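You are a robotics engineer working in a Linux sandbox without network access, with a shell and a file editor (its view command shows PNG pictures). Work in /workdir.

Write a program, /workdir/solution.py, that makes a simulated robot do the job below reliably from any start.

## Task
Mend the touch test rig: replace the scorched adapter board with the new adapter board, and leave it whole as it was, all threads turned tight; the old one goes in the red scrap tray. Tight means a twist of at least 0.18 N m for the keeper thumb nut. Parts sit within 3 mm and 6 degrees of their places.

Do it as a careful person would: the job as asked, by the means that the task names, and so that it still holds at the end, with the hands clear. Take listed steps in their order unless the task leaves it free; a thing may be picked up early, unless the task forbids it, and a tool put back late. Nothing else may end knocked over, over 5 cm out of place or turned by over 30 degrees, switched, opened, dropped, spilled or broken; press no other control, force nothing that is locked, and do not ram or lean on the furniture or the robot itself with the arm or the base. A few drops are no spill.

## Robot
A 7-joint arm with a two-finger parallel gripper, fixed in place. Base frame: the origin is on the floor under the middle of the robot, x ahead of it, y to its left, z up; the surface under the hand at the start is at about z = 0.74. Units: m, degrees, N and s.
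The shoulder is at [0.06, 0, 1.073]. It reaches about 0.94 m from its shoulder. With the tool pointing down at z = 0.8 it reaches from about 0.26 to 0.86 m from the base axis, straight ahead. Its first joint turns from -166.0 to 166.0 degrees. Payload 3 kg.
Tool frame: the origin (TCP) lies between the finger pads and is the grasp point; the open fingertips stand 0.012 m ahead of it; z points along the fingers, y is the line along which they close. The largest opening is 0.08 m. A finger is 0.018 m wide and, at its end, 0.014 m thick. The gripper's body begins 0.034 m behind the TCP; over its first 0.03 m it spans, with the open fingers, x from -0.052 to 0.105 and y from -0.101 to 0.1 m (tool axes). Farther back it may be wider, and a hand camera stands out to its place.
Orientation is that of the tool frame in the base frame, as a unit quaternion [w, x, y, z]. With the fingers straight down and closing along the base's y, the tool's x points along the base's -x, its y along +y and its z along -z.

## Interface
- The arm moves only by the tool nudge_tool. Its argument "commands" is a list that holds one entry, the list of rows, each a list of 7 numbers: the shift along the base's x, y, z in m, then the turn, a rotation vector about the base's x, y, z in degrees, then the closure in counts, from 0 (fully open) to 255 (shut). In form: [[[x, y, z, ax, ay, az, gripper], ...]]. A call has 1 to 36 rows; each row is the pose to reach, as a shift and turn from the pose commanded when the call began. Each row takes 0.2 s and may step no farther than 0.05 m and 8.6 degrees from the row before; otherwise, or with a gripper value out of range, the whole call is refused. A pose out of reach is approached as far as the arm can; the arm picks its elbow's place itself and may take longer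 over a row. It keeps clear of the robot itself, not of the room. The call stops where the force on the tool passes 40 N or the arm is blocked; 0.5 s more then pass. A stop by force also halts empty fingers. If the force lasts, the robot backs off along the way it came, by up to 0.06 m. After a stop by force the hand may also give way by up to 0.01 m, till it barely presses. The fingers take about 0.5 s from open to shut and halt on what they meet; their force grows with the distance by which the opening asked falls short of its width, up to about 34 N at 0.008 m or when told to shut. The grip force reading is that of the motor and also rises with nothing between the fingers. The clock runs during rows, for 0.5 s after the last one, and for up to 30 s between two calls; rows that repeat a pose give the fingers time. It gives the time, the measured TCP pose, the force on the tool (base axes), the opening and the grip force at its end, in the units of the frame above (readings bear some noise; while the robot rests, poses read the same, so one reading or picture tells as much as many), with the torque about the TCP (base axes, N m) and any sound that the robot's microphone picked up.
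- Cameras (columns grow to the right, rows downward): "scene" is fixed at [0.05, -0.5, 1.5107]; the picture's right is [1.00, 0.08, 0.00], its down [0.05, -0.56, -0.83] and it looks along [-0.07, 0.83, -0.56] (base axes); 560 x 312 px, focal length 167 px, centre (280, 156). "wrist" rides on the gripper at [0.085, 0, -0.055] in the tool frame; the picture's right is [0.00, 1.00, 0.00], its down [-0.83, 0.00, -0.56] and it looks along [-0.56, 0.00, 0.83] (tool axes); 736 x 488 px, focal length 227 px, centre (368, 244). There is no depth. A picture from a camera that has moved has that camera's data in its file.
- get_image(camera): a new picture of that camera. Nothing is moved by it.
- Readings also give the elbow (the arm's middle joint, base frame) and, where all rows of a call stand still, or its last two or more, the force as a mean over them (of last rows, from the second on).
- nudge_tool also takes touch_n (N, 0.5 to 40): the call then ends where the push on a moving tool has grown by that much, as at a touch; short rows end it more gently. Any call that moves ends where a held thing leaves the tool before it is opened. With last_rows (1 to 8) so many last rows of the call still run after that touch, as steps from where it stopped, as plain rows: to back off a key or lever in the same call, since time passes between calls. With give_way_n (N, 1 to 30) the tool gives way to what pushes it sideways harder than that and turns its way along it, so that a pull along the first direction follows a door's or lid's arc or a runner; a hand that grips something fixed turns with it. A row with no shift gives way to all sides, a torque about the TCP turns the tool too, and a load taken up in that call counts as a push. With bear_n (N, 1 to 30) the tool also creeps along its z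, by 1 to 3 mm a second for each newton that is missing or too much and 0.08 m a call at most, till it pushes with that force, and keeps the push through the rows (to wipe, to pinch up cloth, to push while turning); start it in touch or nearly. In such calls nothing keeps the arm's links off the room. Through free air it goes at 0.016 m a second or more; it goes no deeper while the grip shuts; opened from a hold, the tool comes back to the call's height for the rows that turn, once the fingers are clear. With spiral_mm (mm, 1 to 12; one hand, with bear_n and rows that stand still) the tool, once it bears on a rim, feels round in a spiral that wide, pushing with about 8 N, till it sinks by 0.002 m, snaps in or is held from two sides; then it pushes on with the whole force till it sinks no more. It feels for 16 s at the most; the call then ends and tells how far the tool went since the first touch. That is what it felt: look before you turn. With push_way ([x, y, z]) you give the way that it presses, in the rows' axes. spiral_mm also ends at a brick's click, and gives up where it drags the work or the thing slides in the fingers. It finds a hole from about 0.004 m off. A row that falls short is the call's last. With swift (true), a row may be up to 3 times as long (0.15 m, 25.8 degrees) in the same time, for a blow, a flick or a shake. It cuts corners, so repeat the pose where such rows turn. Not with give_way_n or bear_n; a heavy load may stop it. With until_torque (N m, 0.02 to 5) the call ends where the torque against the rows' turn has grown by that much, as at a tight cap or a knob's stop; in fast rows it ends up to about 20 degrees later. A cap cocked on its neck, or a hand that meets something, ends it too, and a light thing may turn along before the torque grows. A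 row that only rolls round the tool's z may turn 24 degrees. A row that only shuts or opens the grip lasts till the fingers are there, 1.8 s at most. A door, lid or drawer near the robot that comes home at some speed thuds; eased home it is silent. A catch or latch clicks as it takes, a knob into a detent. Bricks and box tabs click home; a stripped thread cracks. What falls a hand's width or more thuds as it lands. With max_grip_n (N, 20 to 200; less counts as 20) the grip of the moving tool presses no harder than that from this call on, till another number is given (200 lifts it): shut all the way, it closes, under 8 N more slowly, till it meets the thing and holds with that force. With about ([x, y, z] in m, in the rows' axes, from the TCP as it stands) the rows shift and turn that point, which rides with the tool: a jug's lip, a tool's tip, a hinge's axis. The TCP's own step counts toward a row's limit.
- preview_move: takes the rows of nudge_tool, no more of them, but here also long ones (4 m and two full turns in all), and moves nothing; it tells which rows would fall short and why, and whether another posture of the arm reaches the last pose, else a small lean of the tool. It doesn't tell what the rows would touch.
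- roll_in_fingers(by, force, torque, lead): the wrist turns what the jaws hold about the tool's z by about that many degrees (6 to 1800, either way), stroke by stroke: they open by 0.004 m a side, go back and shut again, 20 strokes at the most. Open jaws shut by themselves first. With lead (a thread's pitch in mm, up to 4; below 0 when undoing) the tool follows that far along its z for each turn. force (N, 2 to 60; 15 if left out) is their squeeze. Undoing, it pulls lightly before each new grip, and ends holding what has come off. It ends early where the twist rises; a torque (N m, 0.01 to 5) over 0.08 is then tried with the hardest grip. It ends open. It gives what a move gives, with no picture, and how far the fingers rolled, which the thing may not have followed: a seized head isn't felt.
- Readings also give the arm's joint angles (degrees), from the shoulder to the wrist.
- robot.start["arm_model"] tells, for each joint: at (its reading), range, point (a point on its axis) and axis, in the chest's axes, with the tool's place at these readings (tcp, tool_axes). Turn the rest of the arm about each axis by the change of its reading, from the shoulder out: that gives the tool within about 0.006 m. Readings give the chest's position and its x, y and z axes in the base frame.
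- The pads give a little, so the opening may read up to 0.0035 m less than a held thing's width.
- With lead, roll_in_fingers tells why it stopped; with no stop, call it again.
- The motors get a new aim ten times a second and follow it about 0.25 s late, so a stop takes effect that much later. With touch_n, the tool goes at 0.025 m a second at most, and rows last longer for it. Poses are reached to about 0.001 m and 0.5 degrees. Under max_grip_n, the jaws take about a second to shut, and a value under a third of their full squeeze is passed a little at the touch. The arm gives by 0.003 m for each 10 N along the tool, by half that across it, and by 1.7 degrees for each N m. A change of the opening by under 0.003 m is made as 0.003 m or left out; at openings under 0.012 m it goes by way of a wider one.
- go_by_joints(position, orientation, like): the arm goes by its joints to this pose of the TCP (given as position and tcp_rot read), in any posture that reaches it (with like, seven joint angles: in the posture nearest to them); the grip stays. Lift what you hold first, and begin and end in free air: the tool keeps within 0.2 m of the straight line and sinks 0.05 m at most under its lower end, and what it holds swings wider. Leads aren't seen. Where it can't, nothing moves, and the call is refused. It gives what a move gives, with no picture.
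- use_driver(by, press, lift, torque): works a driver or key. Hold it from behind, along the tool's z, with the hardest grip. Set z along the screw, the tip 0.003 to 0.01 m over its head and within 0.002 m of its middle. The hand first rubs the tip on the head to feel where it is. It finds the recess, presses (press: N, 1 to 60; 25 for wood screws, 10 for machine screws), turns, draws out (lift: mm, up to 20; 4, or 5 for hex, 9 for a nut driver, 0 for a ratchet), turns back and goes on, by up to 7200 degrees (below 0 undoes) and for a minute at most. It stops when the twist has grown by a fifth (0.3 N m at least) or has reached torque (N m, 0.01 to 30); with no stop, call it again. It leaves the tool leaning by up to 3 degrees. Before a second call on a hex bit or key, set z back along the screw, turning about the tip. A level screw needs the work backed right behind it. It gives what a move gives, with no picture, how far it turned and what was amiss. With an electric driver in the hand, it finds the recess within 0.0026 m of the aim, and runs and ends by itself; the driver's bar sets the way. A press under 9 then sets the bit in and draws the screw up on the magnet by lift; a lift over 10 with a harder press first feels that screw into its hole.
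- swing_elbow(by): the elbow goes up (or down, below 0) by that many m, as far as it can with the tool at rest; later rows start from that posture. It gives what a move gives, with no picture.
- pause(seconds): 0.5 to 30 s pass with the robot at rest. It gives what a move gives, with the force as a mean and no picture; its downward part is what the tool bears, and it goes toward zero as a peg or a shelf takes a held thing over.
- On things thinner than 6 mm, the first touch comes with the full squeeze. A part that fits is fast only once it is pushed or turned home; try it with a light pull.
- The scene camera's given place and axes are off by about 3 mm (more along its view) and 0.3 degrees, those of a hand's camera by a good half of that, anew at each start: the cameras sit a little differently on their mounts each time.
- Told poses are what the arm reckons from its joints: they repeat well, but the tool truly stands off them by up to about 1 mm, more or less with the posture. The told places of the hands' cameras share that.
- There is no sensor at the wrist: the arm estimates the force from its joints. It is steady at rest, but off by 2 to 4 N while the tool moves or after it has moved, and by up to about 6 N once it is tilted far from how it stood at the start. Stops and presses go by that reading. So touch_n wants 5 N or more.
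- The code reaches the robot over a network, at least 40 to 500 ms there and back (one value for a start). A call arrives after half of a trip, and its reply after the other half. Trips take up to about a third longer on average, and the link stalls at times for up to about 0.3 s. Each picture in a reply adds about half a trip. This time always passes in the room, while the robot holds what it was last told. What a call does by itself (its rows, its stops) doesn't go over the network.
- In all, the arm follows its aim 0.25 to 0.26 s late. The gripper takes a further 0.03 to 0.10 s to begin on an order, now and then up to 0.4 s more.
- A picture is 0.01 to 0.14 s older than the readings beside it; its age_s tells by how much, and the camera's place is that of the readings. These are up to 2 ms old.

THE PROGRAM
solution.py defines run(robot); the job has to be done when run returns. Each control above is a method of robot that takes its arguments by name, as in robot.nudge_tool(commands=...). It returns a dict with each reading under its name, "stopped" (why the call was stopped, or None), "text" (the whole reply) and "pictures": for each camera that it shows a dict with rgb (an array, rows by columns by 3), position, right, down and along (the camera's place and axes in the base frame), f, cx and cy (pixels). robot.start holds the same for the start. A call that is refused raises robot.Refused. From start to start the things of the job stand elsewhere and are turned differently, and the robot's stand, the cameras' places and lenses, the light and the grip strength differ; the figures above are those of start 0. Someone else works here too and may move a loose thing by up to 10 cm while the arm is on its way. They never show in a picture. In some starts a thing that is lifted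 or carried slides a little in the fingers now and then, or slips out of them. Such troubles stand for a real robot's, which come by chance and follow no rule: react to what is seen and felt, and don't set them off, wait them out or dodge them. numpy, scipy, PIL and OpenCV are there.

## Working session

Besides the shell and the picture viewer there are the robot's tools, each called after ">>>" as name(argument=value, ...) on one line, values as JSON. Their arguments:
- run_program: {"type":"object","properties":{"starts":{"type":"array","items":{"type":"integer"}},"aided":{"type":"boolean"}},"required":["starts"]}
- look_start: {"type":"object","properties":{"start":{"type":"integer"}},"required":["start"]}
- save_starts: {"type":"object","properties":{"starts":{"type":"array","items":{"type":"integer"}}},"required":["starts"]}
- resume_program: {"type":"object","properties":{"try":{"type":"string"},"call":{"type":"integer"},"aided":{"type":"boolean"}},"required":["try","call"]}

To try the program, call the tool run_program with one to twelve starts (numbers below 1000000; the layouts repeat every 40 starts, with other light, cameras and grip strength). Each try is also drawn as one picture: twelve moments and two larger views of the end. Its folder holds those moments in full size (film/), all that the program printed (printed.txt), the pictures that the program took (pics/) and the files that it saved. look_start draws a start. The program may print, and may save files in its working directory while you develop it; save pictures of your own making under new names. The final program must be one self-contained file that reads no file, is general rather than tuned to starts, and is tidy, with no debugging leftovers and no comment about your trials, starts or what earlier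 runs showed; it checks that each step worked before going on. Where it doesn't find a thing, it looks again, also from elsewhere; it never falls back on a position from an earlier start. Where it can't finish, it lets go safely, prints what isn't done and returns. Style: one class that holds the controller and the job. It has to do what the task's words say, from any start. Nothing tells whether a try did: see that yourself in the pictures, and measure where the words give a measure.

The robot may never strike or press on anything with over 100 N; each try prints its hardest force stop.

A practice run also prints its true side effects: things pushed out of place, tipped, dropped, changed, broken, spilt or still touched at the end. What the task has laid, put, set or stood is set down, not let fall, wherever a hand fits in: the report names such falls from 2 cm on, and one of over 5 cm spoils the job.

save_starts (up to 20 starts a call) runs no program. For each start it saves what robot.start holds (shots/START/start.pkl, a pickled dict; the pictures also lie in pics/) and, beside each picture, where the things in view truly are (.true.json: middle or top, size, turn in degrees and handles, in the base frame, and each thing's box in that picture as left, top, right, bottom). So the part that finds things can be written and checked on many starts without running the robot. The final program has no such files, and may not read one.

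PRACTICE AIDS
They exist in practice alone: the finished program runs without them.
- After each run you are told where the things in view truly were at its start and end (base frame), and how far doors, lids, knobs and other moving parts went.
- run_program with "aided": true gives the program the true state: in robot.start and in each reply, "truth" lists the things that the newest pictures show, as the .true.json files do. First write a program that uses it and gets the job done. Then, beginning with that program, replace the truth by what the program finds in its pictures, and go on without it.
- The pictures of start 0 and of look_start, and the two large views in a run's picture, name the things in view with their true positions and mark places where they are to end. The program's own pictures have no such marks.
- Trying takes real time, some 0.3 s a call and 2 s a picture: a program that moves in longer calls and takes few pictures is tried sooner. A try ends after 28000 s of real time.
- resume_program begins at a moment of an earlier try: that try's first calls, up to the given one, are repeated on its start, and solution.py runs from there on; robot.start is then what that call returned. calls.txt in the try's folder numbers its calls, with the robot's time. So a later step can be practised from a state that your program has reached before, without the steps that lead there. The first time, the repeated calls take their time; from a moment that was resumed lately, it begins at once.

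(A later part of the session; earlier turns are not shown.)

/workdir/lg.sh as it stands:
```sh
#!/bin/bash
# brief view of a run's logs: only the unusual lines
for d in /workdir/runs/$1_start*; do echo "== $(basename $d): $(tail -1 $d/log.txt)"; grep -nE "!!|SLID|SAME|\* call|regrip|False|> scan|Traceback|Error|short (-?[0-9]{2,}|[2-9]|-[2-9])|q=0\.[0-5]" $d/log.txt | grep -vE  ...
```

```bash
cd /workdir; ls; ./lg.sh 024 200 400 | head -200
```

```text
__pycache__
bench.pkl
bench.py
bench2.py
bench3.py
build.sh
clean.py
dev.py
drops.sh
ed.py
exp_nut.py
inh.py
lg.sh
log.txt
mont.py
nutw.py
pics
runs
rv.py
shots
solution.py
src
src_v1
src_v2
start0
summ.py
t1.py
t10.py
t11.py
t12.py
t13.py
t14.py
t15.py
t16.py
t17.py
t18.py
t19.py
t2.py
t20.py
t21.py
t22.py
t23.py
t3.py
t4.py
t5.py
t6.py
t7.py
t8.py
t9.py
tools.py
truth.py
v
vis.py
== 024_start46: end t=559 real=320 calls=309
81:  > regrip  t=263
89:    !! regrip InterruptedError('the new board has to be taken anew')
107:    q=0.00
108:  confirm keeper bar False (-70.6 30.1 0.0 y-1.2 t0.0)
109:  !! pick InterruptedError("the keeper bar isn't where it was")
122:  feel short 2.0 off [-0.5 -0.4]
124:  > regrip  t=326
132:    !! regrip InterruptedError('the keeper bar has to be taken anew')
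163:    nut_is_tight False (-0.7 -24.2 33.3 y39.8 t0.4)
== 024_start52: end t=552 real=325 calls=287
62:  see_hold (0.0 0.0 -7.6 r[0. 0. 0.]) SLID
81:  * call 141 [] stopped in row 6: the held thing left the tool; the commanded pose is now the measured one
82:  !! install InterruptedError('the new board slipped out of the fingers')
96:  > regrip  t=295
104:    !! regrip InterruptedError('the new board has to be taken anew')
== 024_start56: end t=564 real=340 calls=309
82:  > regrip  t=262
90:    !! regrip InterruptedError('the new board has to be taken anew')
108:    q=0.00
109:  confirm keeper bar False (-71.3 30.3 -0.0 y-0.2 t0.0)
110:  !! pick InterruptedError("the keeper bar isn't where it was")
123:  feel short 2.3 off [-0.6 -0.3]
125:  > regrip  t=324
133:    !! regrip InterruptedError('the keeper bar has to be taken anew')
141:  * call 193 [] stopped in row 7: the held thing left the tool; the commanded pose is now the measured one
142:  !! install InterruptedError('the keeper bar slipped out of the fingers')
== 024_start61: end t=577 real=347 calls=294
82:  > regrip  t=281
90:    !! regrip InterruptedError('the new board has to be taken anew')
99:  see_hold (0.0 0.0 -5.5 r[ 0. -0.  0.]) SLID
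144:  * call 270 [] stopped in row 6: the held thing left the tool; the commanded pose is now the measured one
145:  !! install InterruptedError('the guard slipped out of the fingers')
161:  see_hold (0.0 0.0 -4.0 r[0. 0. 0.]) SLID
== 024_start64: end t=498 real=302 calls=287
82:  !! pick InterruptedError('the new board had to be drawn nearer first')
97:  > regrip  t=272
105:    !! regrip InterruptedError('the new board has to be taken anew')
== 024_start68: end t=484 real=289 calls=278
53:    confirm keeper bar False (-71.0 30.0 0.0 y-0.1 t0.0)
== 024_start71: end t=501 real=307 calls=281
20:    see_hold (0.0 0.0 -5.7 r[0. 0. 0.]) SLID
82:  > regrip  t=256
90:    !! regrip InterruptedError('the new board has to be taken anew')
== 024_start72: end t=581 real=353 calls=293
82:  > regrip  t=286
90:    !! regrip InterruptedError('the new board has to be taken anew')
137:    * call 232 [] stopped in row 1: the force on the tool passed its limit at 40 N (the readings are from after the stop); the commanded pose is now the measured one
== 024_start74: end t=543 real=330 calls=270
== 024_start75: end t=538 real=328 calls=320
20:    see_hold (0.0 0.0 -10.6 r[ 0. -0.  0.]) SLID
61:  * call 126 [] stopped in row 11: the held thing left the tool; the commanded pose is now the measured one
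62:  !! discard InterruptedError('the scorched board slipped out of the fingers')
94:    q=0.00
95:  confirm new board False (-10.5 383.9 -35.7 y-144.8 t0.0)
96:  !! pick InterruptedError("the new board isn't where it was")
151:    nut_is_tight False (-0.1 -24.1 31.9 y31.1 t0.1)
== 024_start77: end t=500 real=298 calls=269
20:    see_hold (0.0 0.0 -7.4 r[0. 0. 0.]) SLID
== 024_start78: end t=524 real=313 calls=293
53:    confirm keeper bar False (-71.0 30.0 0.0 y-0.1 t0.0)
82:  > regrip  t=255
90:    !! regrip InterruptedError('the new board has to be taken anew')
137:    * call 232 [] stopped in row 1: the force on the tool passed its limit at 40 N (the readings are from after the stop); the commanded pose is now the measured one
147:    q=0.00
148:  confirm guard False (-108.7 -164.6 -36.0 y-1.3 t0.0)
149:  !! pick InterruptedError("the guard isn't where it was")
154:  sight guard False (25.6 -35.3 13.3 y-73.9 t8.6)
155:  > scan guard t=478
172:  see_hold (-0.0 0.0 -3.0 r[ 0. -0.  0.]) SLID
```

```bash
cd /workdir; cat src/0_head.py src/a_geometry.py src/b_models.py
```

```text
"""Mend the touch test rig: swap the scorched adapter board for the new one and close the rig up again.

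Poses are 4x4 matrices in the base frame. The hand's frame is the tool's frame turned over, so that its z points up
when the fingers point down. A part's frame lies in the middle of its foot and, when the part is in its place, has the
rig's axes: x away from the robot, y to the left, z up. The rig's own frame lies on its top, in the middle of the rim.
"""
from itertools import product
from types import SimpleNamespace

import cv2
import numpy as np
from numpy.linalg import inv, norm
from scipy.spatial.transform import Rotation


# ---------------------------------------------------------------- geometry

def frame(position=(0, 0, 0), yaw=0.0, pitch=0.0, roll=0.0):
    """A 4x4 pose from a place and turns (degrees) about z, then the new y, then the new x."""
    pose = np.eye(4)
    pose[:3, :3] = Rotation.from_euler("ZYX", [yaw, pitch, roll], degrees=True).as_matrix()
    pose[:3, 3] = position
    return pose


def twist(change):
    """A small motion as a pose: a shift in mm and a rotation vector in degrees."""
    pose = np.eye(4)
    pose[:3, :3] = Rotation.from_rotvec(change[3:6], degrees=True).as_matrix()
    pose[:3, 3] = np.asarray(change[:3]) / 1000
    return pose


def apply(pose, points):
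    return np.asarray(points, float) @ pose[:3, :3].T + pose[:3, 3]


def shifted(pose, dx=0.0, dy=0.0, dz=0.0):
    """The pose moved along the base's axes."""
    return frame((dx, dy, dz)) @ pose


def yaw_of(pose):
    """The heading of a pose, taken from its y axis, which a tool and a part have in common."""
    return np.degrees(np.arctan2(-pose[0, 1], pose[1, 1]))


def tilt_of(pose):
    return np.degrees(np.arccos(np.clip(pose[2, 2], -1, 1)))


def gap(a, b):
    """The distance (m) and the angle (degrees) between two poses."""
    turn = Rotation.from_matrix(a[:3, :3].T @ b[:3, :3]).magnitude()
    return norm(a[:3, 3] - b[:3, 3]), np.degrees(turn)


def wrap(angle, period=360.0):
    return (angle + period / 2) % period - period / 2


def box(x0, x1, y0, y1, z0, z1):
    """The corners of a box whose bounds are given in mm."""
    return np.array([(x, y, z) for x in (x0, x1) for y in (y0, y1) for z in (z0, z1)]) / 1000


def disc(x, y, radius, z0, z1):
    """The corners of an upright cylinder whose measures are given in mm."""
    angles = np.linspace(0, 2 * np.pi, 24, endpoint=False)
    return np.array([(x + radius * np.cos(a), y + radius * np.sin(a), z) for a in angles for z in (z0, z1)]) / 1000


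# ---------------------------------------------------------------- what the things look like

def make_part(name, colours, solids, bulk, grips=(), seat=None, period=360, tilt_noise=12.0):
    """A thing to be found. It is told by its `colours`; `solids` are the convex pieces that show, `bulk` the boxes it
    fills, `grips` the ways to hold it, the plainest first, `seat` its place in the rig, `period` its symmetry and
    `tilt_noise` the tilt that the pictures can't tell from none."""
    return SimpleNamespace(name=name, colours=colours, solids=solids, heart=solids[0][1].mean(0), bulk=bulk, grips=grips,
                           seat=None if seat is None else frame(seat), period=period, tilt_noise=tilt_noise,
                           pose=None, steady=False, doubts=0)


def make_grip(place, depth, yaw, width, cost, slack=0.0):
    """A way to hold a part: the hand's pose in its frame, how deep the fingertips then reach down its sides, the width
    held, and how far the hand may shift along it."""
    return SimpleNamespace(pose=frame(np.array(place) / 1000, yaw), depth=depth / 1000, width=width / 1000, cost=cost,
                           slack=slack / 1000)


def make_board(name, marks, connector):
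    solids = [("green", box(-22, 22, -28, 28, 4.4, 6)), ("yellow", box(-22.1, 22.1, -28.1, -16.9, 5.9, 6.1)), marks,
              (connector, box(-15.8, 15.8, 11.1, 24.9, 6, 17.7))]
    by_connector = ((0, 14, 0, 10), (180, 14, 20, 10), (90, 32, 30, 5), (-90, 32, 30, 5))
    by_edges = ((90, 44, 90, 15), (-90, 44, 90, 15), (0, 56, 100, 10), (180, 56, 100, 10))
    grips = [make_grip((0, 18, 21), 8.7, *way) for way in by_connector] + [make_grip((0, 0, 14), 4, *way) for way in by_edges]
    return make_part(name, ("green", "yellow"), solids, [box(-22, 22, -28, 28, 0, 7), box(-16, 16, 11, 25, 0, 18)],
                     grips, (0, 0.02, 0), tilt_noise=2.5)


def make_parts():
    guard = make_part("guard", ("black",), [("black", box(-6, 6, -17.55, 17.55, 37.4, 51))],
                      [box(-29, 29, -54, 54, 0, 37), box(-7, 7, -18, 18, 0, 51)],
                      [make_grip((0, 0, 51), 12, 0, 36, 0), make_grip((0, 0, 51), 12, 180, 36, 20)], (0, 0, 0), 180)
    nut = make_part("thumb nut", ("yellow",), [("yellow", disc(0, 0, 13, 3.9, 14.4)), ("plain", disc(0, 0, 3.15, 15, 15.1))],
                    [box(-13, 13, -13, 13, 0, 15)],
                    [make_grip((0, 0, 14.5), 12, wrap(yaw), 26, abs(wrap(yaw)) / 100) for yaw in range(0, 360, 30)],
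                    (0, -0.024, 0.015), 0)
    holes = [("plain", disc(0, -0.6, 3.75, 8.9, 9)), ("plain", disc(0, -18.6, 3.2, 8.9, 9))]
    bar = make_part("keeper bar", ("red",), [("red", box(-9.95, 9.95, -24.45, 24.45, 0.2, 9))] + holes,
                    [box(-10, 10, -24.5, 24.5, 0, 9)],
                    [make_grip((0, 0, 14), 7, *way) for way in ((90, 20, 0, 12), (-90, 20, 20, 12), (0, 49, 40), (180, 49, 50))],
                    (0, -0.0235, 0.006))
    old = make_board("scorched board", ("plain", disc(0, -5, 15, 6.2, 6.4)), "brown")
    new = make_board("new board", ("plain", box(-6, 6, -10, 2, 6.2, 7.4)), "pale")
    tray = make_part("scrap tray", ("red",), [("red", np.vstack([disc(x, y, 12, 0, 25) for x in (-33, 33) for y in (-43, 43)]))],
                     [box(-45, 45, -55, 55, 0, 25)], period=180)
    return guard, nut, bar, old, new, tray


def finger_shapes(width):
    """The two fingers at this opening as convex pieces in the hand's frame."""
    half = 500 * width
    pad = box(-9, 9, half, half + 15, -12, 15)
    link = np.vstack([box(-9, 9, half + 6, half + 15, 6, 6), box(-10, 10, half + 8, half + 26.5, 22, 36)])
    return [piece * (1, side, 1) for piece in (pad, link) for side in (1, -1)]


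def spread_over(corners, spacing):
    """Points all over the underside of a box, and its corners."""
    low, high = corners.min(0), corners.max(0)
    xs, ys = (np.linspace(low[k], high[k], 2 + int((high[k] - low[k]) / spacing)) for k in (0, 1))
    return np.vstack([corners, [(x, y, low[2]) for x in xs for y in ys]])


def hand_on(grip, shift, rise, lean, roll):
    """The hand's pose in the part's frame for a variant of a grip; it leans and rolls about the fingertips."""
    tips = (shift * grip.slack, 0, rise - 0.012 + 0.009 * abs(np.sin(np.radians(lean))))
    return grip.pose @ frame(tips, 0, lean, roll) @ frame((0, 0, 0.012))


def spares(part, hand, opening):
    """Whether the fingertips stay out of the part, with the hand at this pose in its frame."""
    tips = apply(hand, np.vstack([spread_over(pad, 0.003) for pad in finger_shapes(opening)[:2]]))
    return not any(((tips > corners.min(0)) & (tips < corners.max(0))).all(1).any() for corners in part.bulk)


TABLE = 0.74
RIG_TOP = TABLE + 0.036
LEVELS = (TABLE, RIG_TOP, RIG_TOP + 0.012)
LABEL = make_part("label", ("white",), [("white", box(-20.2, 20.2, -55.25, 55.25, 0.3, 0.4))], [], seat=(-0.06625, 0, 0),
                  period=180)
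HOUSING = box(-95, 93, -65, 183, -36, 0)
FIXTURES = [HOUSING,
            box(-61, 61, 89, 97, 0, 6),             # the phone's clamps
            box(-61, 61, 168, 176, 0, 6),
            box(-12, 12, -78, 198, -36, -29),       # feet
            box(60, 85, -50, 50, 0, 5),             # lamps
            box(-35, 35, -60, 60, 0, 7),            # rim
            box(-3, 3, -27, -21, 0, 28),            # stud
            box(-3, 3, -44, -38, 0, 15),            # pin
            box(-76, -44, 285, 329, -36, -23.5)]    # stand for new boards
LEAFLET_SLOPE = 1.4
GUARD_LANE = [(-0.062, -0.005, 0.02), (-0.062, -0.135, 0.0)]
PALM = np.vstack([spread_over(corners, 0.008) for corners in (
    box(-20, 20, -102, 102, 33, 33), box(-31, 31, -104, 104, 60, 95), box(20, 54, -22, 22, 38, 85),   # body
    box(-107, -70, -15, 15, 47, 80), box(-70, -20, -7, 7, 57, 90))] + [disc(0, 0, 88, 100, 100)])     # camera, wrist
TURN_OVER = np.diag([-1.0, 1.0, -1.0, 1.0])
PITCH, THREAD = 0.001, 0.006
NUT_OPEN = 0.037
STROKE = (-70, 100)
FLAT = (4, 4, 0, 0, 0, 6)
TILTED = (6, 6, 6, 12, 12, 8)
SUNK = (0, 0.2, 3, 0, 0, 0)
GOOD_FIT = 0.55
TIGHT = 0.25
```

```bash
cd /workdir; cat src/c_vision.py
```

```text
# ---------------------------------------------------------------- vision

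def ramp(value, low, high):
    return np.clip((value - low) / (high - low), 0, 1)


def camera_of(picture):
    pose = frame(picture["position"])
    pose[:3, :3] = Rotation.from_matrix(np.column_stack([picture[axis] for axis in ("right", "down", "along")])).as_matrix()
    return pose


def make_shot(picture, mount, cast, hand=None, width=0.0):
    """A picture with its camera's corrected pose, colour maps and the pixels that the hand leaves free."""
    told = camera_of(picture)
    image = cv2.GaussianBlur(np.asarray(picture["rgb"], np.float32), (0, 0), 0.7) / np.float32(cast)
    mat = (image[..., 2] > 2.2 * image[..., 0]) & (image[..., 2] > 60)
    image /= np.median(image[mat][:, 2]) / 0.83 if mat.sum() > 3000 else 165.0
    r, g, b = cv2.split(image + 0.01)
    high, low = np.maximum(np.maximum(r, g), b), np.minimum(np.minimum(r, g), b)
    colours = {
        "blue": ramp(b / r, 1.7, 2.2) * ramp(b / g, 1.15, 1.3) * ramp(b, 0.12, 0.2),
        "green": np.maximum(ramp(g / r, 1.2, 1.45) * ramp(g / b, 1.05, 1.25) * ramp(g, 0.1, 0.16),
                            ramp(g - r, 0.04, 0.09) * ramp(g - b, 0.02, 0.06)),
        "yellow": ramp(b / g, 0.78, 0.55) * ramp(g / r, 0.58, 0.7) * ramp(g / r, 1.15, 1.0) * ramp(r, 0.25, 0.4),
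        "red": ramp(g / r, 0.72, 0.54) * ramp(b / g, 0.35, 0.5) * ramp(r, 0.1, 0.18),
        "brown": ramp(g / r, 0.95, 0.88) * ramp(g / r, 0.55, 0.65) * ramp(r, 0.85, 0.7) * ramp(b / g, 0.45, 0.55),
        "white": ramp(low / high, 0.68, 0.78) * ramp(low, 0.48, 0.62),
        "pale": ramp(low / high, 0.6, 0.75) * ramp(low, 0.2, 0.5),
        "glare": ramp(low / high, 0.6, 0.75) * ramp(low, 0.4, 0.6),
        "black": ramp(high, 0.36, 0.26) * ramp(low / high, 0.5, 0.65),
    }
    colours["plain"] = 1 - np.maximum(np.maximum(colours["green"], colours["yellow"]), colours["red"] * ramp(r, 0.25, 0.45))
    shot = SimpleNamespace(image=image, colours=colours, told=told, camera=told @ mount, hand=hand, f=picture["f"],
                           centre=np.array([picture["cx"], picture["cy"]]) - 0.5, free=np.ones(r.shape, np.uint8))
    if hand is not None:
        for solid in finger_shapes(width + 0.001) + [box(-20, 50, -100, 100, 34, 40)]:
            fill(shot.free, project(shot, apply(inv(shot.camera) @ hand, solid)), 0)
        shot.free = cv2.erode(shot.free, np.ones((3, 3), np.uint8))
    return shot


def project(shot, points):
    """Pixels of points that are given in the camera's frame."""
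    return shot.centre + shot.f * points[..., :2] / np.maximum(points[..., 2:], 0.005)


def on_level(shot, pixels, height):
    """Where the rays through these pixels meet a level plane; NaN where they don't."""
    flat = (np.asarray(pixels, float) - shot.centre) / shot.f
    rays = np.concatenate([flat, np.ones_like(flat[..., :1])], -1) @ shot.camera[:3, :3].T
    down = np.where(rays[..., 2:] < -0.05, rays[..., 2:], np.nan)
    return shot.camera[:3, 3] + rays * (height - shot.camera[2, 3]) / down


def sample(image, pixels):
    pixels = np.asarray(pixels, np.float32)
    return cv2.remap(image, pixels[..., 0], pixels[..., 1], cv2.INTER_LINEAR)


def fill(image, pixels, value):
    hull = cv2.convexHull(np.clip(np.round(pixels * 16), -1e5, 1e5).astype(np.int32))
    cv2.fillConvexPoly(image, hull, value, cv2.LINE_8, 4)


def render(part, shot, view):
    """Which solid of the part each pixel shows (0 for none), with the part's pose in the camera's frame."""
    eye = inv(view)[2, 3]
    drawn = np.zeros(shot.free.shape, np.uint8)
    order = sorted(range(len(part.solids)), key=lambda i: np.sign(eye) * part.solids[i][1][:, 2].mean())
    for i in order:
        fill(drawn, project(shot, apply(view, part.solids[i][1])), i + 1)
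    return drawn


def agreement(part, shot, pose):
    """How well the part, drawn at this pose, covers its colours in the picture: from 0 to 1."""
    view = inv(shot.camera) @ pose
    drawn = render(part, shot, view)
    left, top, wide, high = cv2.boundingRect(drawn)
    if wide == 0 or view[2, 3] < 0.03:
        return 0.0
    margin = 2 + max(wide, high) // 8
    window = np.s_[max(top - margin, 0):top + high + margin, max(left - margin, 0):left + wide + margin]
    drawn, free = drawn[window], shot.free[window] > 0
    if (free & (drawn > 0)).sum() < 0.3 * (drawn > 0).sum():
        return 0.0
    names = np.array([""] + [colour for colour, _ in part.solids])
    common = either = 0.0
    for colour in set(names[1:]):
        model, seen = (names == colour)[drawn] & free, shot.colours[colour][window] * free
        seen = np.where(model, np.maximum(seen, 0.5 * shot.colours["glare"][window]), seen * (colour in part.colours))
        common += seen[model].sum()
        either += model.sum() + seen[~model].sum()
    return common / max(either, 1.0)


def find_edges(part, shot, view, reach):
    """Match points on the outlines of the part's solids with colour edges at most `reach` pixels off."""
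    drawn = render(part, shot, view)
    steps = np.arange(-reach - 2, reach + 2.1, 0.5)
    found, sought = [], 0
    for number, (colour, corners) in enumerate(part.solids, 1):
        pixels = project(shot, apply(view, corners))
        hull = cv2.convexHull(pixels.astype(np.float32), returnPoints=False).ravel()
        points, normals = [], []
        for i, j in zip(hull, np.roll(hull, -1)):
            along = pixels[j] - pixels[i]
            count = int(np.clip(np.round(norm(along) / 2), 1, 40))
            share = (np.arange(count) + 0.5) / count
            share = share[1:-1] if count > 4 else share
            points += [corners[i] + s * (corners[j] - corners[i]) for s in share]
            normals += [np.array([along[1], -along[0]]) / max(norm(along), 1e-9)] * len(share)
        points, normals = np.array(points), np.array(normals)
        lines = project(shot, apply(view, points))[:, None] + steps[:, None] * normals[:, None]
        middle = len(steps) // 2
        shown = (sample(drawn, np.round(lines[:, [middle - 3]]))[:, 0] == number) \
            & (sample(shot.free, np.round(lines[:, middle - 4:middle + 5])).min(1) > 0)
        sought += shown.sum()
        profile, inside = sample(shot.image, lines), sample(shot.colours[colour], lines)
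        slope = norm(profile[:, 2:] - profile[:, :-2], axis=2)[:, 2:-2]
        peak = (slope[:, 1:-1] >= slope[:, :-2]) & (slope[:, 1:-1] > slope[:, 2:])
        score = peak * np.sqrt(slope[:, 1:-1]) * (inside[:, :-8] - inside[:, 8:])
        score /= 1 + (steps[4:-4] / reach) ** 2
        for k in np.flatnonzero(shown & (score.max(1) > 0.04)):
            best = score[k].argmax()
            before, top, after = slope[k, best:best + 3]
            offset = 0.25 * (before - after) / (before - 2 * top + after)
            found.append([*points[k], *normals[k], normals[k] @ lines[k, best + 4] + offset])
    return np.array(found).reshape(-1, 6), sought


def align(part, shots, view_of, spread, reaches=(8, 5, 3, 2)):
    """Fit parameters so that the part's outlines meet the pictures' edges.

    view_of(parameters, shot) is the part's pose in the camera's frame; spread holds how far each parameter
    may be from zero. Gives the parameters and the share of the outlines that was met.
    """
    spread = np.array(spread, float)
    loose = spread > 0

    def expand(values):
        parameters = np.zeros(len(spread))
        parameters[loose] = values
        return parameters

    def misses(values):
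        return np.concatenate([
            (project(shot, apply(view_of(expand(values), shot), edges[:, :3])) * edges[:, 3:5]).sum(1) - edges[:, 5]
            for shot, (edges, _) in zip(shots, matches)])

    def residuals(values):
        return np.concatenate([weights * misses(values), values / spread[loose]])

    values = np.zeros(loose.sum())
    for reach in reaches:
        matches = [find_edges(part, shot, view_of(expand(values), shot), reach) for shot in shots]
        if sum(len(edges) for edges, _ in matches) < 12:
            return expand(values), 0.0
        for _ in range(4):
            weights = 1 / np.sqrt(1 + (4 * misses(values) / reach) ** 2)
            now = residuals(values)
            slopes = np.column_stack([(residuals(values + 0.01 * unit) - now) / 0.01 for unit in np.eye(len(values))])
            values = values - np.linalg.lstsq(slopes, now, rcond=None)[0]
    return expand(values), (np.abs(misses(values)) < 1).sum() / max(sum(count for _, count in matches), 1)


def refine(part, shots, pose, spread):
    """The pose near this one that fits the pictures best, and how well it does: from 0 to 1."""
    change, met = align(part, shots, lambda change, shot: inv(shot.camera) @ pose @ twist(change), spread)
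    pose = pose @ twist(change)
    return pose, np.sqrt(met * min(agreement(part, shot, pose) for shot in shots))


def blobs(shot, colours):
    """The middle and the area of each patch of these colours."""
    mask = (sum(shot.colours[colour] for colour in colours) * shot.free > 0.5).astype(np.uint8)
    mask = cv2.morphologyEx(mask, cv2.MORPH_CLOSE, np.ones((3, 3), np.uint8))
    _, _, stats, middles = cv2.connectedComponentsWithStats(mask)
    return [(middle, area) for middle, area in zip(middles[1:], stats[1:, cv2.CC_STAT_AREA]) if area >= 30]


def guesses(part, shot, levels, allowed):
    """Poses at which the part, standing on one of these levels, would make one of the picture's colour patches."""
    keys = np.array([False] + [colour in part.colours for colour, _ in part.solids])
    for (middle, area), level in product(blobs(shot, part.colours), levels):
        place = on_level(shot, middle, level + part.heart[2])
        if np.isnan(place).any() or not allowed(place, level):
            continue
        for yaw in range(0, max(part.period, 1), 15):
            pose = frame(place, yaw) @ frame(-part.heart)
            drawn = cv2.moments((keys[render(part, shot, inv(shot.camera) @ pose)] * shot.free), True)
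            if 0.45 * drawn["m00"] < area < 2.2 * drawn["m00"]:
                centre = np.array([drawn["m10"], drawn["m01"]]) / drawn["m00"]
                pose = shifted(pose, *np.nan_to_num(place - on_level(shot, centre, place[2])))
                yield agreement(part, shot, pose), pose


def search(part, shot, levels, allowed, spreads):
    """The part's best pose anywhere in the picture, and how well it fits."""
    best = sorted(guesses(part, shot, levels, allowed), key=lambda guess: -guess[0])[:4]
    fits = [refine(part, [shot], pose, spread) for (_, pose), spread in product(best, spreads)]
    return max(fits, key=lambda fit: fit[1], default=(None, 0.0))
```

```bash
cd /workdir; sed -n 1,380p src/d_job.py
```

```text
class RigMender:
    """Controller and job. A step that has to begin anew raises InterruptedError, one that can't be done RuntimeError."""

    def __init__(self, robot):
        self.robot = robot
        self.parts = make_parts()
        self.guard, self.nut, self.bar, self.old, self.new, self.tray = self.parts
        self.note(robot.start)
        self.aim = self.hand
        self.opening = self.width
        chest = np.array(robot.start["chest axes"]).T
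        self.shoulder = robot.start["chest position"] + chest @ robot.start["arm_model"]["point"][1]
        self.hand_from_camera = inv(camera_of(robot.start["pictures"]["wrist"])) @ self.hand
        self.mount, self.cast = np.eye(4), np.ones(3)
        self.rig = None
        self.leaflet = ([0.0], [0.085])
        self.held = self.hold = self.hold_width = None

    # ------------------------------------------------------------ moving

    def note(self, reply):
        w, x, y, z = reply["tcp_rot"]
        tool = frame(reply["position"])
        tool[:3, :3] = Rotation.from_quat([x, y, z, w]).as_matrix()
        self.reply, self.hand, self.width = reply, tool @ TURN_OVER, reply["grip_width"]

    def follow(self, poses, **options):
        """Send the hand through these poses, a row each. False if the robot stopped it on the way."""
        closure = float(np.clip(255 * (1 - self.opening / 0.08), 0, 255))
        while poses:
            rows = []
            for pose in poses[:36]:
                turn = Rotation.from_matrix(pose[:3, :3] @ self.aim[:3, :3].T).as_rotvec(degrees=True)
                rows.append([*map(float, pose[:3, 3] - self.aim[:3, 3]), *map(float, turn), closure])
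                if norm(turn) > 171:
                    break
            self.note(self.robot.nudge_tool(commands=[rows], **options))
            self.aim = self.hand if self.reply["stopped"] else poses[len(rows) - 1]
            poses = poses[len(rows):]
            if self.held and self.opening == 0 and self.width < self.hold_width - 0.006:
                self.lose("slipped out of the fingers")
            if self.reply["stopped"]:
                return False
        return True

    def polar(self, pose):
        """A hand's pose as bearing, radius, height, yaw from the bearing (as the wrist can turn it) and lean."""
        x, y = pose[:2, 3] - self.shoulder[:2]
        bearing = np.degrees(np.arctan2(y, x))
        axis = np.cross((0, 0, 1), pose[:3, 2])
        lean = axis * tilt_of(pose) / max(norm(axis), 1e-9)
        yaw = yaw_of(twist([0, 0, 0, *-lean]) @ pose)
        return np.array([bearing, np.hypot(x, y), pose[2, 3], 60 + wrap(yaw - bearing - 60), *lean[:2]])

    def from_polar(self, bearing, radius, height, yaw=0.0, lean_x=0.0, lean_y=0.0):
        place = apply(frame((*self.shoulder[:2], height), bearing), (radius, 0, 0))
        return frame(place) @ twist([0, 0, 0, lean_x, lean_y, 0]) @ frame(yaw=bearing + yaw)

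    def line(self, start, goal, step, turn=8.0):
        """Poses from one pose to another, at most `step` m and `turn` degrees apart; the start isn't among them."""
        a, b = self.polar(start), self.polar(goal)
        change = b - a
        distance = norm([np.radians(change[0]) * max(a[1], b[1]), change[1], change[2]])
        angle = abs(change[0] + change[3]) + 1.1 * norm(change[4:])
        count = int(max(distance / step, angle / turn)) + 1
        return [self.from_polar(*(a + change * k / count)) for k in range(1, count + 1)]

    def move(self, goal, step=0.01, turn=8.0, **options):
        return self.follow(self.line(self.aim, goal, step, turn), **options)

    def travel(self, goal):
        """Go to a pose over whatever lies between. A held part is kept low, so that it can't fall far."""
        path = [self.aim] + self.line(self.aim, goal, 0.008 if self.held else 0.011, 2.7)
        heights = np.array([pose[2, 3] for pose in path])
        if self.rig is not None:
            heights += [max((0.012 if self.held else 0.018) - self.clearance(pose, 0.012), 0) for pose in path]
        index = np.arange(len(path))
        heights = (heights - 0.006 * np.abs(index - index[:, None])).max(1)
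        path = [shifted(pose, dz=height - pose[2, 3]) for pose, height in zip(path, heights)]
        rows = self.line(self.aim, path[0], 0.015) + path[:-1:3] + [path[-1]] + self.line(path[-1], goal, 0.01) + [goal]
        if not self.follow(rows):
            self.move(shifted(self.hand, dz=0.03))
            raise InterruptedError("the arm was stopped on its way")
        if gap(self.hand, goal)[0] > 0.005:
            self.aim = self.hand

    def settle(self, goal):
        """Take the last few millimetres to a pose in free air, going by the measured pose."""
        for _ in range(2):
            distance, angle = gap(self.hand, goal)
            if distance > 0.0004 or angle > 0.5:
                self.aim = self.hand
                self.follow(self.line(self.aim, goal, 0.005, 4) + [goal])
        if gap(self.hand, goal)[0] > 0.004:
            raise InterruptedError("the hand doesn't reach its place")

    def feel(self, goal, way, beyond=0.0, force=7.0):
        """Go gently along `way` to a pose, or past it, till the hand meets something. Gives how far short it is."""
        way = np.array(way, float)
        short = (goal[:3, 3] - self.hand[:3, 3]) @ way
        for _ in range(4):
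            before = short
            free = self.move(shifted(goal, *(way * beyond)), 0.002 if beyond else 0.004, touch_n=force)
            short = (goal[:3, 3] - self.hand[:3, 3]) @ way
            if free or short < 0.001 or before - short < 0.0007:
                break
        return short

    def press(self, force):
        """Push straight down with this force, then ease off. True if something snapped home."""
        self.move(shifted(self.aim, dz=-0.0007 * force - 0.003), 0.001, touch_n=force)
        snapped = any("heard" in line and ("snap" in line or "click" in line) for line in self.reply["text"].split("\n"))
        self.follow([self.hand])
        return snapped

    def set_opening(self, opening):
        if opening != self.opening:
            self.opening = opening
            self.follow([self.aim] * 2)

    # ------------------------------------------------------------ room to move

    def reachable(self, hand):
        """Whether the arm, with a margin, can take this pose."""
        bearing, radius, _, yaw = self.polar(hand)[:4]
        outward = frame(yaw=bearing)[:3, 0]
        across = outward - hand[:3, 2] * (outward @ hand[:3, 2])
        wrist = hand[:3, 3] + 0.207 * hand[:3, 2] - 0.088 * across / norm(across)
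        return norm(wrist - self.shoulder) < 0.708 and radius > 0.3 and -88 < yaw < 205 and tilt_of(hand) < 42

    def inset(self, place):
        """How far a place lies within the outline of the rig's housing; below zero outside it."""
        place = apply(inv(self.rig), place)
        return min(*(place - HOUSING.min(0))[:2], *(HOUSING.max(0) - place)[:2])

    def ground(self, points, margin, skip=None):
        """The height of whatever stands under these points, or within the margin of them."""
        x, y, _ = apply(inv(self.rig), points).T
        heights = TABLE + LEAFLET_SLOPE * np.maximum(x + margin - np.interp(y, *self.leaflet), 0)
        things = [(self.rig, FIXTURES)] + [(part.pose, part.bulk) for part in self.parts
                                           if part.pose is not None and part is not self.held and part is not skip]
        for pose, boxes in things:
            flat = frame(pose[:3, 3], yaw_of(pose))
            places, boxes = apply(inv(flat), points)[:, None, :2], apply(inv(flat) @ pose, boxes)
            low, high = boxes.min(1), boxes.max(1)
            over = ((places > low[:, :2] - margin) & (places < high[:, :2] + margin)).all(2)
            heights = np.maximum(heights, (over * (high[:, 2] + pose[2, 3])).max(1))
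        return heights

    def clearance(self, hand, margin, opening=None, skip=None):
        """How far the hand at this pose, and unless an opening is given also what it holds, stays above everything."""
        points = [PALM, *finger_shapes(self.width if opening is None else opening)]
        if self.held and opening is None:
            points += [apply(self.hold, spread_over(corners, 0.01)) for corners in self.held.bulk]
        points = apply(hand, np.vstack(points))
        return (points[:, 2] - self.ground(points, margin, skip)).min()

    def fits(self, hand, opening, skip=None):
        """Whether the open hand can come to this pose along its own axis."""
        return all(self.reachable(pose) and self.clearance(pose, 0.002, opening, skip) > 0.0005
                   for pose in (hand, hand @ frame((0, 0, 0.02)), hand @ frame((0, 0, 0.04))))

    def plan_grip(self, part):
        """The plainest way to take the part as it lies, if there is any: the width held, the opening and the hand's
        pose in the part's frame, both before and after the jaws have squared the part."""
        def cost(option):
            grip, shift, rise, lean, roll, play = option
            return grip.cost + 10 * bool(lean) + abs(lean) + 40 * bool(roll) + 3 * abs(roll) + 15 * abs(shift) \
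                + 12 * (play < 0.01) + 4000 * rise

        options = product(part.grips, (0, -1, 1), (0, 0.002, 0.004), range(-40, 41, 5), range(-12, 13, 6), (0.013, 0.006))
        for grip, shift, rise, lean, roll, play in sorted(options, key=cost):
            if (shift and not grip.slack) or rise + grip.width / 2 * abs(np.sin(np.radians(roll))) > grip.depth - 0.0035:
                continue
            hand = hand_on(grip, shift, rise, lean, roll)
            if self.fits(part.pose @ hand, grip.width + play, part) and spares(part, hand, grip.width + 0.004):
                return grip.width, grip.width + play, hand, hand_on(grip, shift, rise, lean, 0)
        return None

    def plan_drag(self, part):
        """The pose in which the shut fingertips rest on the part, and a free way to draw it toward the robot."""
        outline, top = apply(part.pose, spread_over(part.bulk[0], 0.005)), part.bulk[0].max(0)
        bearing = self.polar(part.pose)[0]
        for turn, margin in sorted(product(range(-120, 121, 20), (0.02, 0.0)), key=lambda way: abs(way[0]) - 4000 * way[1]):
            way = -0.05 * frame(yaw=bearing + turn)[:3, 0]
            swept = [outline + share * way for share in (0.25, 0.5, 0.75, 1)]
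            heights = np.append(self.ground(np.vstack(swept), 0, part), self.ground(swept[-1], margin, part).max())
            if np.abs(heights - part.pose[2, 3]).max() > 0.003:
                continue
            for lean, along, yaw in product(range(0, 41, 5), (0, -0.4), (0, 180, 30, -30, 150, 60, -60, 120, 90)):
                spot = apply(part.pose, top * (0, along, 1))
                hand = frame(spot, bearing, -lean) @ frame(yaw=yaw) @ frame((0, 0, 0.012))
                hand = shifted(hand, dz=spot[2] + 0.001 - apply(hand, np.vstack(finger_shapes(0)))[:, 2].min())
                if spares(part, inv(part.pose) @ hand, 0) \
                        and all(self.fits(shifted(hand, *(share * way)), 0, part) for share in (0, 0.5, 1)):
                    return hand, way
        raise RuntimeError(f"there is no way to take the {part.name} as it lies")

    def free_places(self, near):
        """Places, nearest first, where the held part can be set down and taken up squarely again: on the bench and,
        for the small parts, on the rig's label."""
        part, grip = self.held, self.held.grips[0]
        outline = np.vstack([spread_over(corners, 0.01) for corners in part.bulk])
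        heading = yaw_of(inv(self.rig) @ self.hand @ self.hold)
        yaws = sorted(heading + np.arange(-180, 180, 30), key=lambda yaw: abs(yaw - heading))
        places = list(product(np.arange(-0.21, 0.0, 0.02), np.arange(-0.2, 0.42, 0.02), [TABLE - RIG_TOP]))
        if part is self.nut or part is self.bar:
            places += [(-0.071, y, 0.0) for y in (-0.036, 0.03)]
        for place in sorted(places, key=lambda place: norm(place - np.asarray(near))):
            for yaw in yaws:
                pose = self.rig @ frame(place, yaw)
                if self.ground(apply(pose, outline), 0.025 if place[2] else 0.012).max() < pose[2, 3] + 0.001 \
                        and self.fits(shifted(pose, dz=0.008) @ inv(self.hold), self.hold_width + 0.014) \
                        and self.fits(pose @ grip.pose, grip.width + 0.016) \
                        and self.reachable(shifted(pose, *(0.015 * self.rig[:3, 0])) @ grip.pose):
                    yield pose
                    break

    # ------------------------------------------------------------ looking

    def look(self):
        picture = self.robot.get_image(camera="wrist")["pictures"]["wrist"]
        return make_shot(picture, self.mount, self.cast, camera_of(picture) @ self.hand_from_camera, self.width)

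    def past_held(self, shot):
        """The picture without the pixels that the held part covers."""
        covered = render(self.held, shot, inv(shot.camera) @ shot.hand @ self.hold)
        return SimpleNamespace(**{**vars(shot), "free": shot.free * (cv2.dilate(covered, np.ones((9, 9))) == 0)})

    def fit(self, part, shots, spread):
        """The part's pose, near the noted one, that fits the pictures best but for what the rig hides; and how well."""
        low, high = HOUSING.min(0), HOUSING.max(0)
        views = []
        for shot in shots:
            free = shot.free.copy()
            ends = apply(inv(self.rig), [shot.camera[:3, 3], apply(part.pose, (0, 0, 0.005))])
            top = apply(inv(shot.camera) @ self.rig, spread_over(HOUSING * (1, 1, 0), 0.02))
            if not ((ends.min(0) > high) | (ends.max(0) < low)).any() and (top[:, 2] > 0.01).any():
                fill(free, project(shot, top[top[:, 2] > 0.01]), 0)
            views.append(SimpleNamespace(**{**vars(shot), "free": free}))
        return refine(part, views, part.pose, spread)

    def find_rig(self):
        """Find the rig by its label: first where the start's pictures show the blue mat, then all round."""
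        seen = []
        for picture in self.robot.start["pictures"].values():
            shot = make_shot(picture, self.mount, self.cast)
            places = on_level(shot, np.argwhere(shot.colours["blue"] > 0.5)[:, ::-1], TABLE)[:, :2] - self.shoulder[:2]
            seen += [place for place in places[::7] if 0.3 < norm(place) < 1.0]
        first = np.degrees(np.median([np.arctan2(y, x) for x, y in seen])) if seen else 0.0
        height = max(self.hand[2, 3], 1.02)
        for bearing in [np.clip(first, -70, 70)] + sorted(range(-90, 91, 30), key=lambda bearing: abs(bearing - first)):
            self.travel(self.from_polar(bearing, 0.47, height))
            shot = self.look()
            label, quality = search(LABEL, shot, [RIG_TOP], lambda place, _: norm(place - self.shoulder) < 0.95, [FLAT])
            if quality > 0.75:
                if label[:3, 0] @ (label[:3, 3] - self.shoulder) < 0:
                    label = label @ frame(yaw=180)
                self.rig = label @ inv(LABEL.seat)
                self.place_parts()
                if self.calibrate():
                    return
                self.rig = None
        raise RuntimeError("the rig isn't to be seen")

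    def place_parts(self):
        for part in (self.guard, self.nut, self.bar, self.old):
            part.pose, part.steady = self.rig @ part.seat, True

    def calibrate(self):
        """From three views of the label: the rig's exact place, how the camera sits and the colour of the light."""
        shots = []
        for yaw in (-60, 0, 70):
            self.travel(self.rig @ frame((-0.02, 0, 0.095), yaw))
            shots.append(self.look())
        label = self.rig @ LABEL.seat
        change, met = align(LABEL, shots, lambda change, shot: inv(shot.told @ twist(change[6:])) @ label @ twist(change),
                            (10, 10, 0, 0, 0, 5, 2, 2, 3, 0.3, 0.3, 0.3), (12, 8, 4, 2))
        if met < 0.8:
            return False
        self.mount, label = twist(change[6:]), label @ twist(change)
        self.rig = label @ inv(LABEL.seat)
        self.place_parts()
        paper = apply(inv(shots[1].camera) @ label, spread_over(0.9 * LABEL.solids[0][1], 0.003))
        white = np.percentile(sample(shots[1].image, project(shots[1], paper)[None])[0], 70, axis=0)
        self.cast = self.cast * white / white.mean()
        return True

    def look_round(self):
        """Find the rig, and from high above it whatever stands around it."""
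        self.find_rig()
        self.travel(self.within_reach(self.rig @ frame((-0.05, 0.05, 0.22))))
        shot = self.look()
        self.find_leaflet(shot)
        for part in (self.tray, self.new):
            self.sight(part, shot)

    def find_leaflet(self, shot):
        """Note the line (x for each y of the rig's frame) at which the leaflet behind the rig rises from the bench."""
        paper = cv2.morphologyEx((shot.colours["white"] * shot.free > 0.9).astype(np.uint8), cv2.MORPH_OPEN, np.ones((5, 5)))
        _, labels, stats, _ = cv2.connectedComponentsWithStats(paper)
        pixels = np.argwhere(paper * (stats[labels, cv2.CC_STAT_AREA] > 400))[:, ::-1]
        places = apply(inv(self.rig), on_level(shot, pixels, TABLE))[:, :2]
        places = places[(np.abs(places - (0.17, 0.03)) < (0.11, 0.37)).all(1)]
        if len(places) > 500:
            plan = np.zeros((200, 50), np.uint8)
            fill(plan, (places + (0, 0.5)) / 0.005, 1)
            plan[:, -1] = 1
            self.leaflet = np.arange(200) * 0.005 - 0.5, cv2.erode(plan.argmax(1) * 0.005, np.ones((7, 1))).ravel()

    def may_lie(self, part, place, level):
        """Whether the part could lie at this place: on the bench or the rig, not too far from where it was, and not
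        where its look-alike is."""
        x, y, _ = apply(inv(self.rig), place)
        inside = self.inset(place)
        alike = [other for other in self.parts if other is not part and other.steady and other.colours == part.colours
                 and other is not self.tray]
        return -0.45 < x < 0.125 and abs(y) < 0.6 and (inside > -0.02 if level > TABLE else inside < 0.005) \
            and (part.pose is None or norm(part.pose[:2, 3] - place[:2]) < 0.25) \
            and all(norm(other.pose[:2, 3] - place[:2]) > 0.03 for other in alike)

    def sight(self, part, shot):
        """Look for the part in a picture, first where it was last. True if it is there; its pose is then noted."""
        pose, quality = (None, 0.0) if part.pose is None else self.fit(part, [shot], FLAT)
        if quality < 0.8:
            found = search(part, shot, LEVELS, lambda place, level: self.may_lie(part, place, level),
                           [FLAT] if part is self.tray else [FLAT, TILTED])
            if found[1] > quality + 0.03:
                pose, quality = found
        if quality < GOOD_FIT:
            return False
        if part.period < 360:
            turn = yaw_of(self.rig if part.pose is None else part.pose) - yaw_of(pose)
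            pose = pose @ frame(yaw=turn - wrap(turn, part.period) if part.period else turn)
        part.pose = pose
        return True

    def scan(self, part, skip=0):
        """Look for the part all over the bench, the nearest views to its last place first, or after `skip` others."""
        views = [self.rig @ frame((x, y, 0.19), yaw) for x, y, yaw in (
            (-0.06, 0.04, 0), (-0.08, 0.3, 0), (-0.08, -0.22, 0), (-0.2, 0.05, 0), (-0.04, 0.12, 70), (-0.04, -0.02, -60))]
        last = self.rig if part.pose is None else part.pose
        views.sort(key=lambda view: gap(view, last)[0])
        for view in views[skip:] + views[:skip]:
            self.travel(self.within_reach(view))
            shot = self.look()
            if self.sight(part, self.past_held(shot) if self.held else shot):
                return
        raise RuntimeError(f"the {part.name} isn't to be seen")

    def within_reach(self, hand):
        """The nearest pose toward the robot that the arm can take and that is clear of everything."""
        bearing, radius, height, yaw = self.polar(hand)[:4]
        for radius in np.arange(max(radius, 0.33), 0.3, -0.01):
            hand = self.from_polar(bearing, radius, height, np.clip(yaw, -80, 190))
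            if self.reachable(hand) and self.clearance(hand, 0.015) > 0.018:
                break
        return hand

    def survey(self, part):
        """Measure from two sides just how a loose part lies."""
        part.steady = False
        for attempt, yaws in enumerate(((-30, 40), (-55, 15), (70, 0), (-15, 55))):
            if attempt or part.pose is None:
                self.scan(part, max(attempt - 1, 0))
            shots = []
            for yaw in yaws:
                bearing, radius, height = self.polar(part.pose)[:3]
                self.travel(self.within_reach(self.from_polar(bearing, radius + 0.015, height + 0.1, yaw)))
                shots.append(self.look())
                if not self.sight(part, shots[-1]):
                    break
            else:
                pose, quality = self.fit(part, shots, TILTED)
                if tilt_of(pose) < part.tilt_noise:
                    part.pose = frame(apply(pose, part.heart), yaw_of(pose)) @ frame(-part.heart)
                    pose, quality = self.fit(part, shots, (3, 3, 3, 0, 0, 6))
                if quality > GOOD_FIT:
                    part.pose, part.steady = pose, True
```

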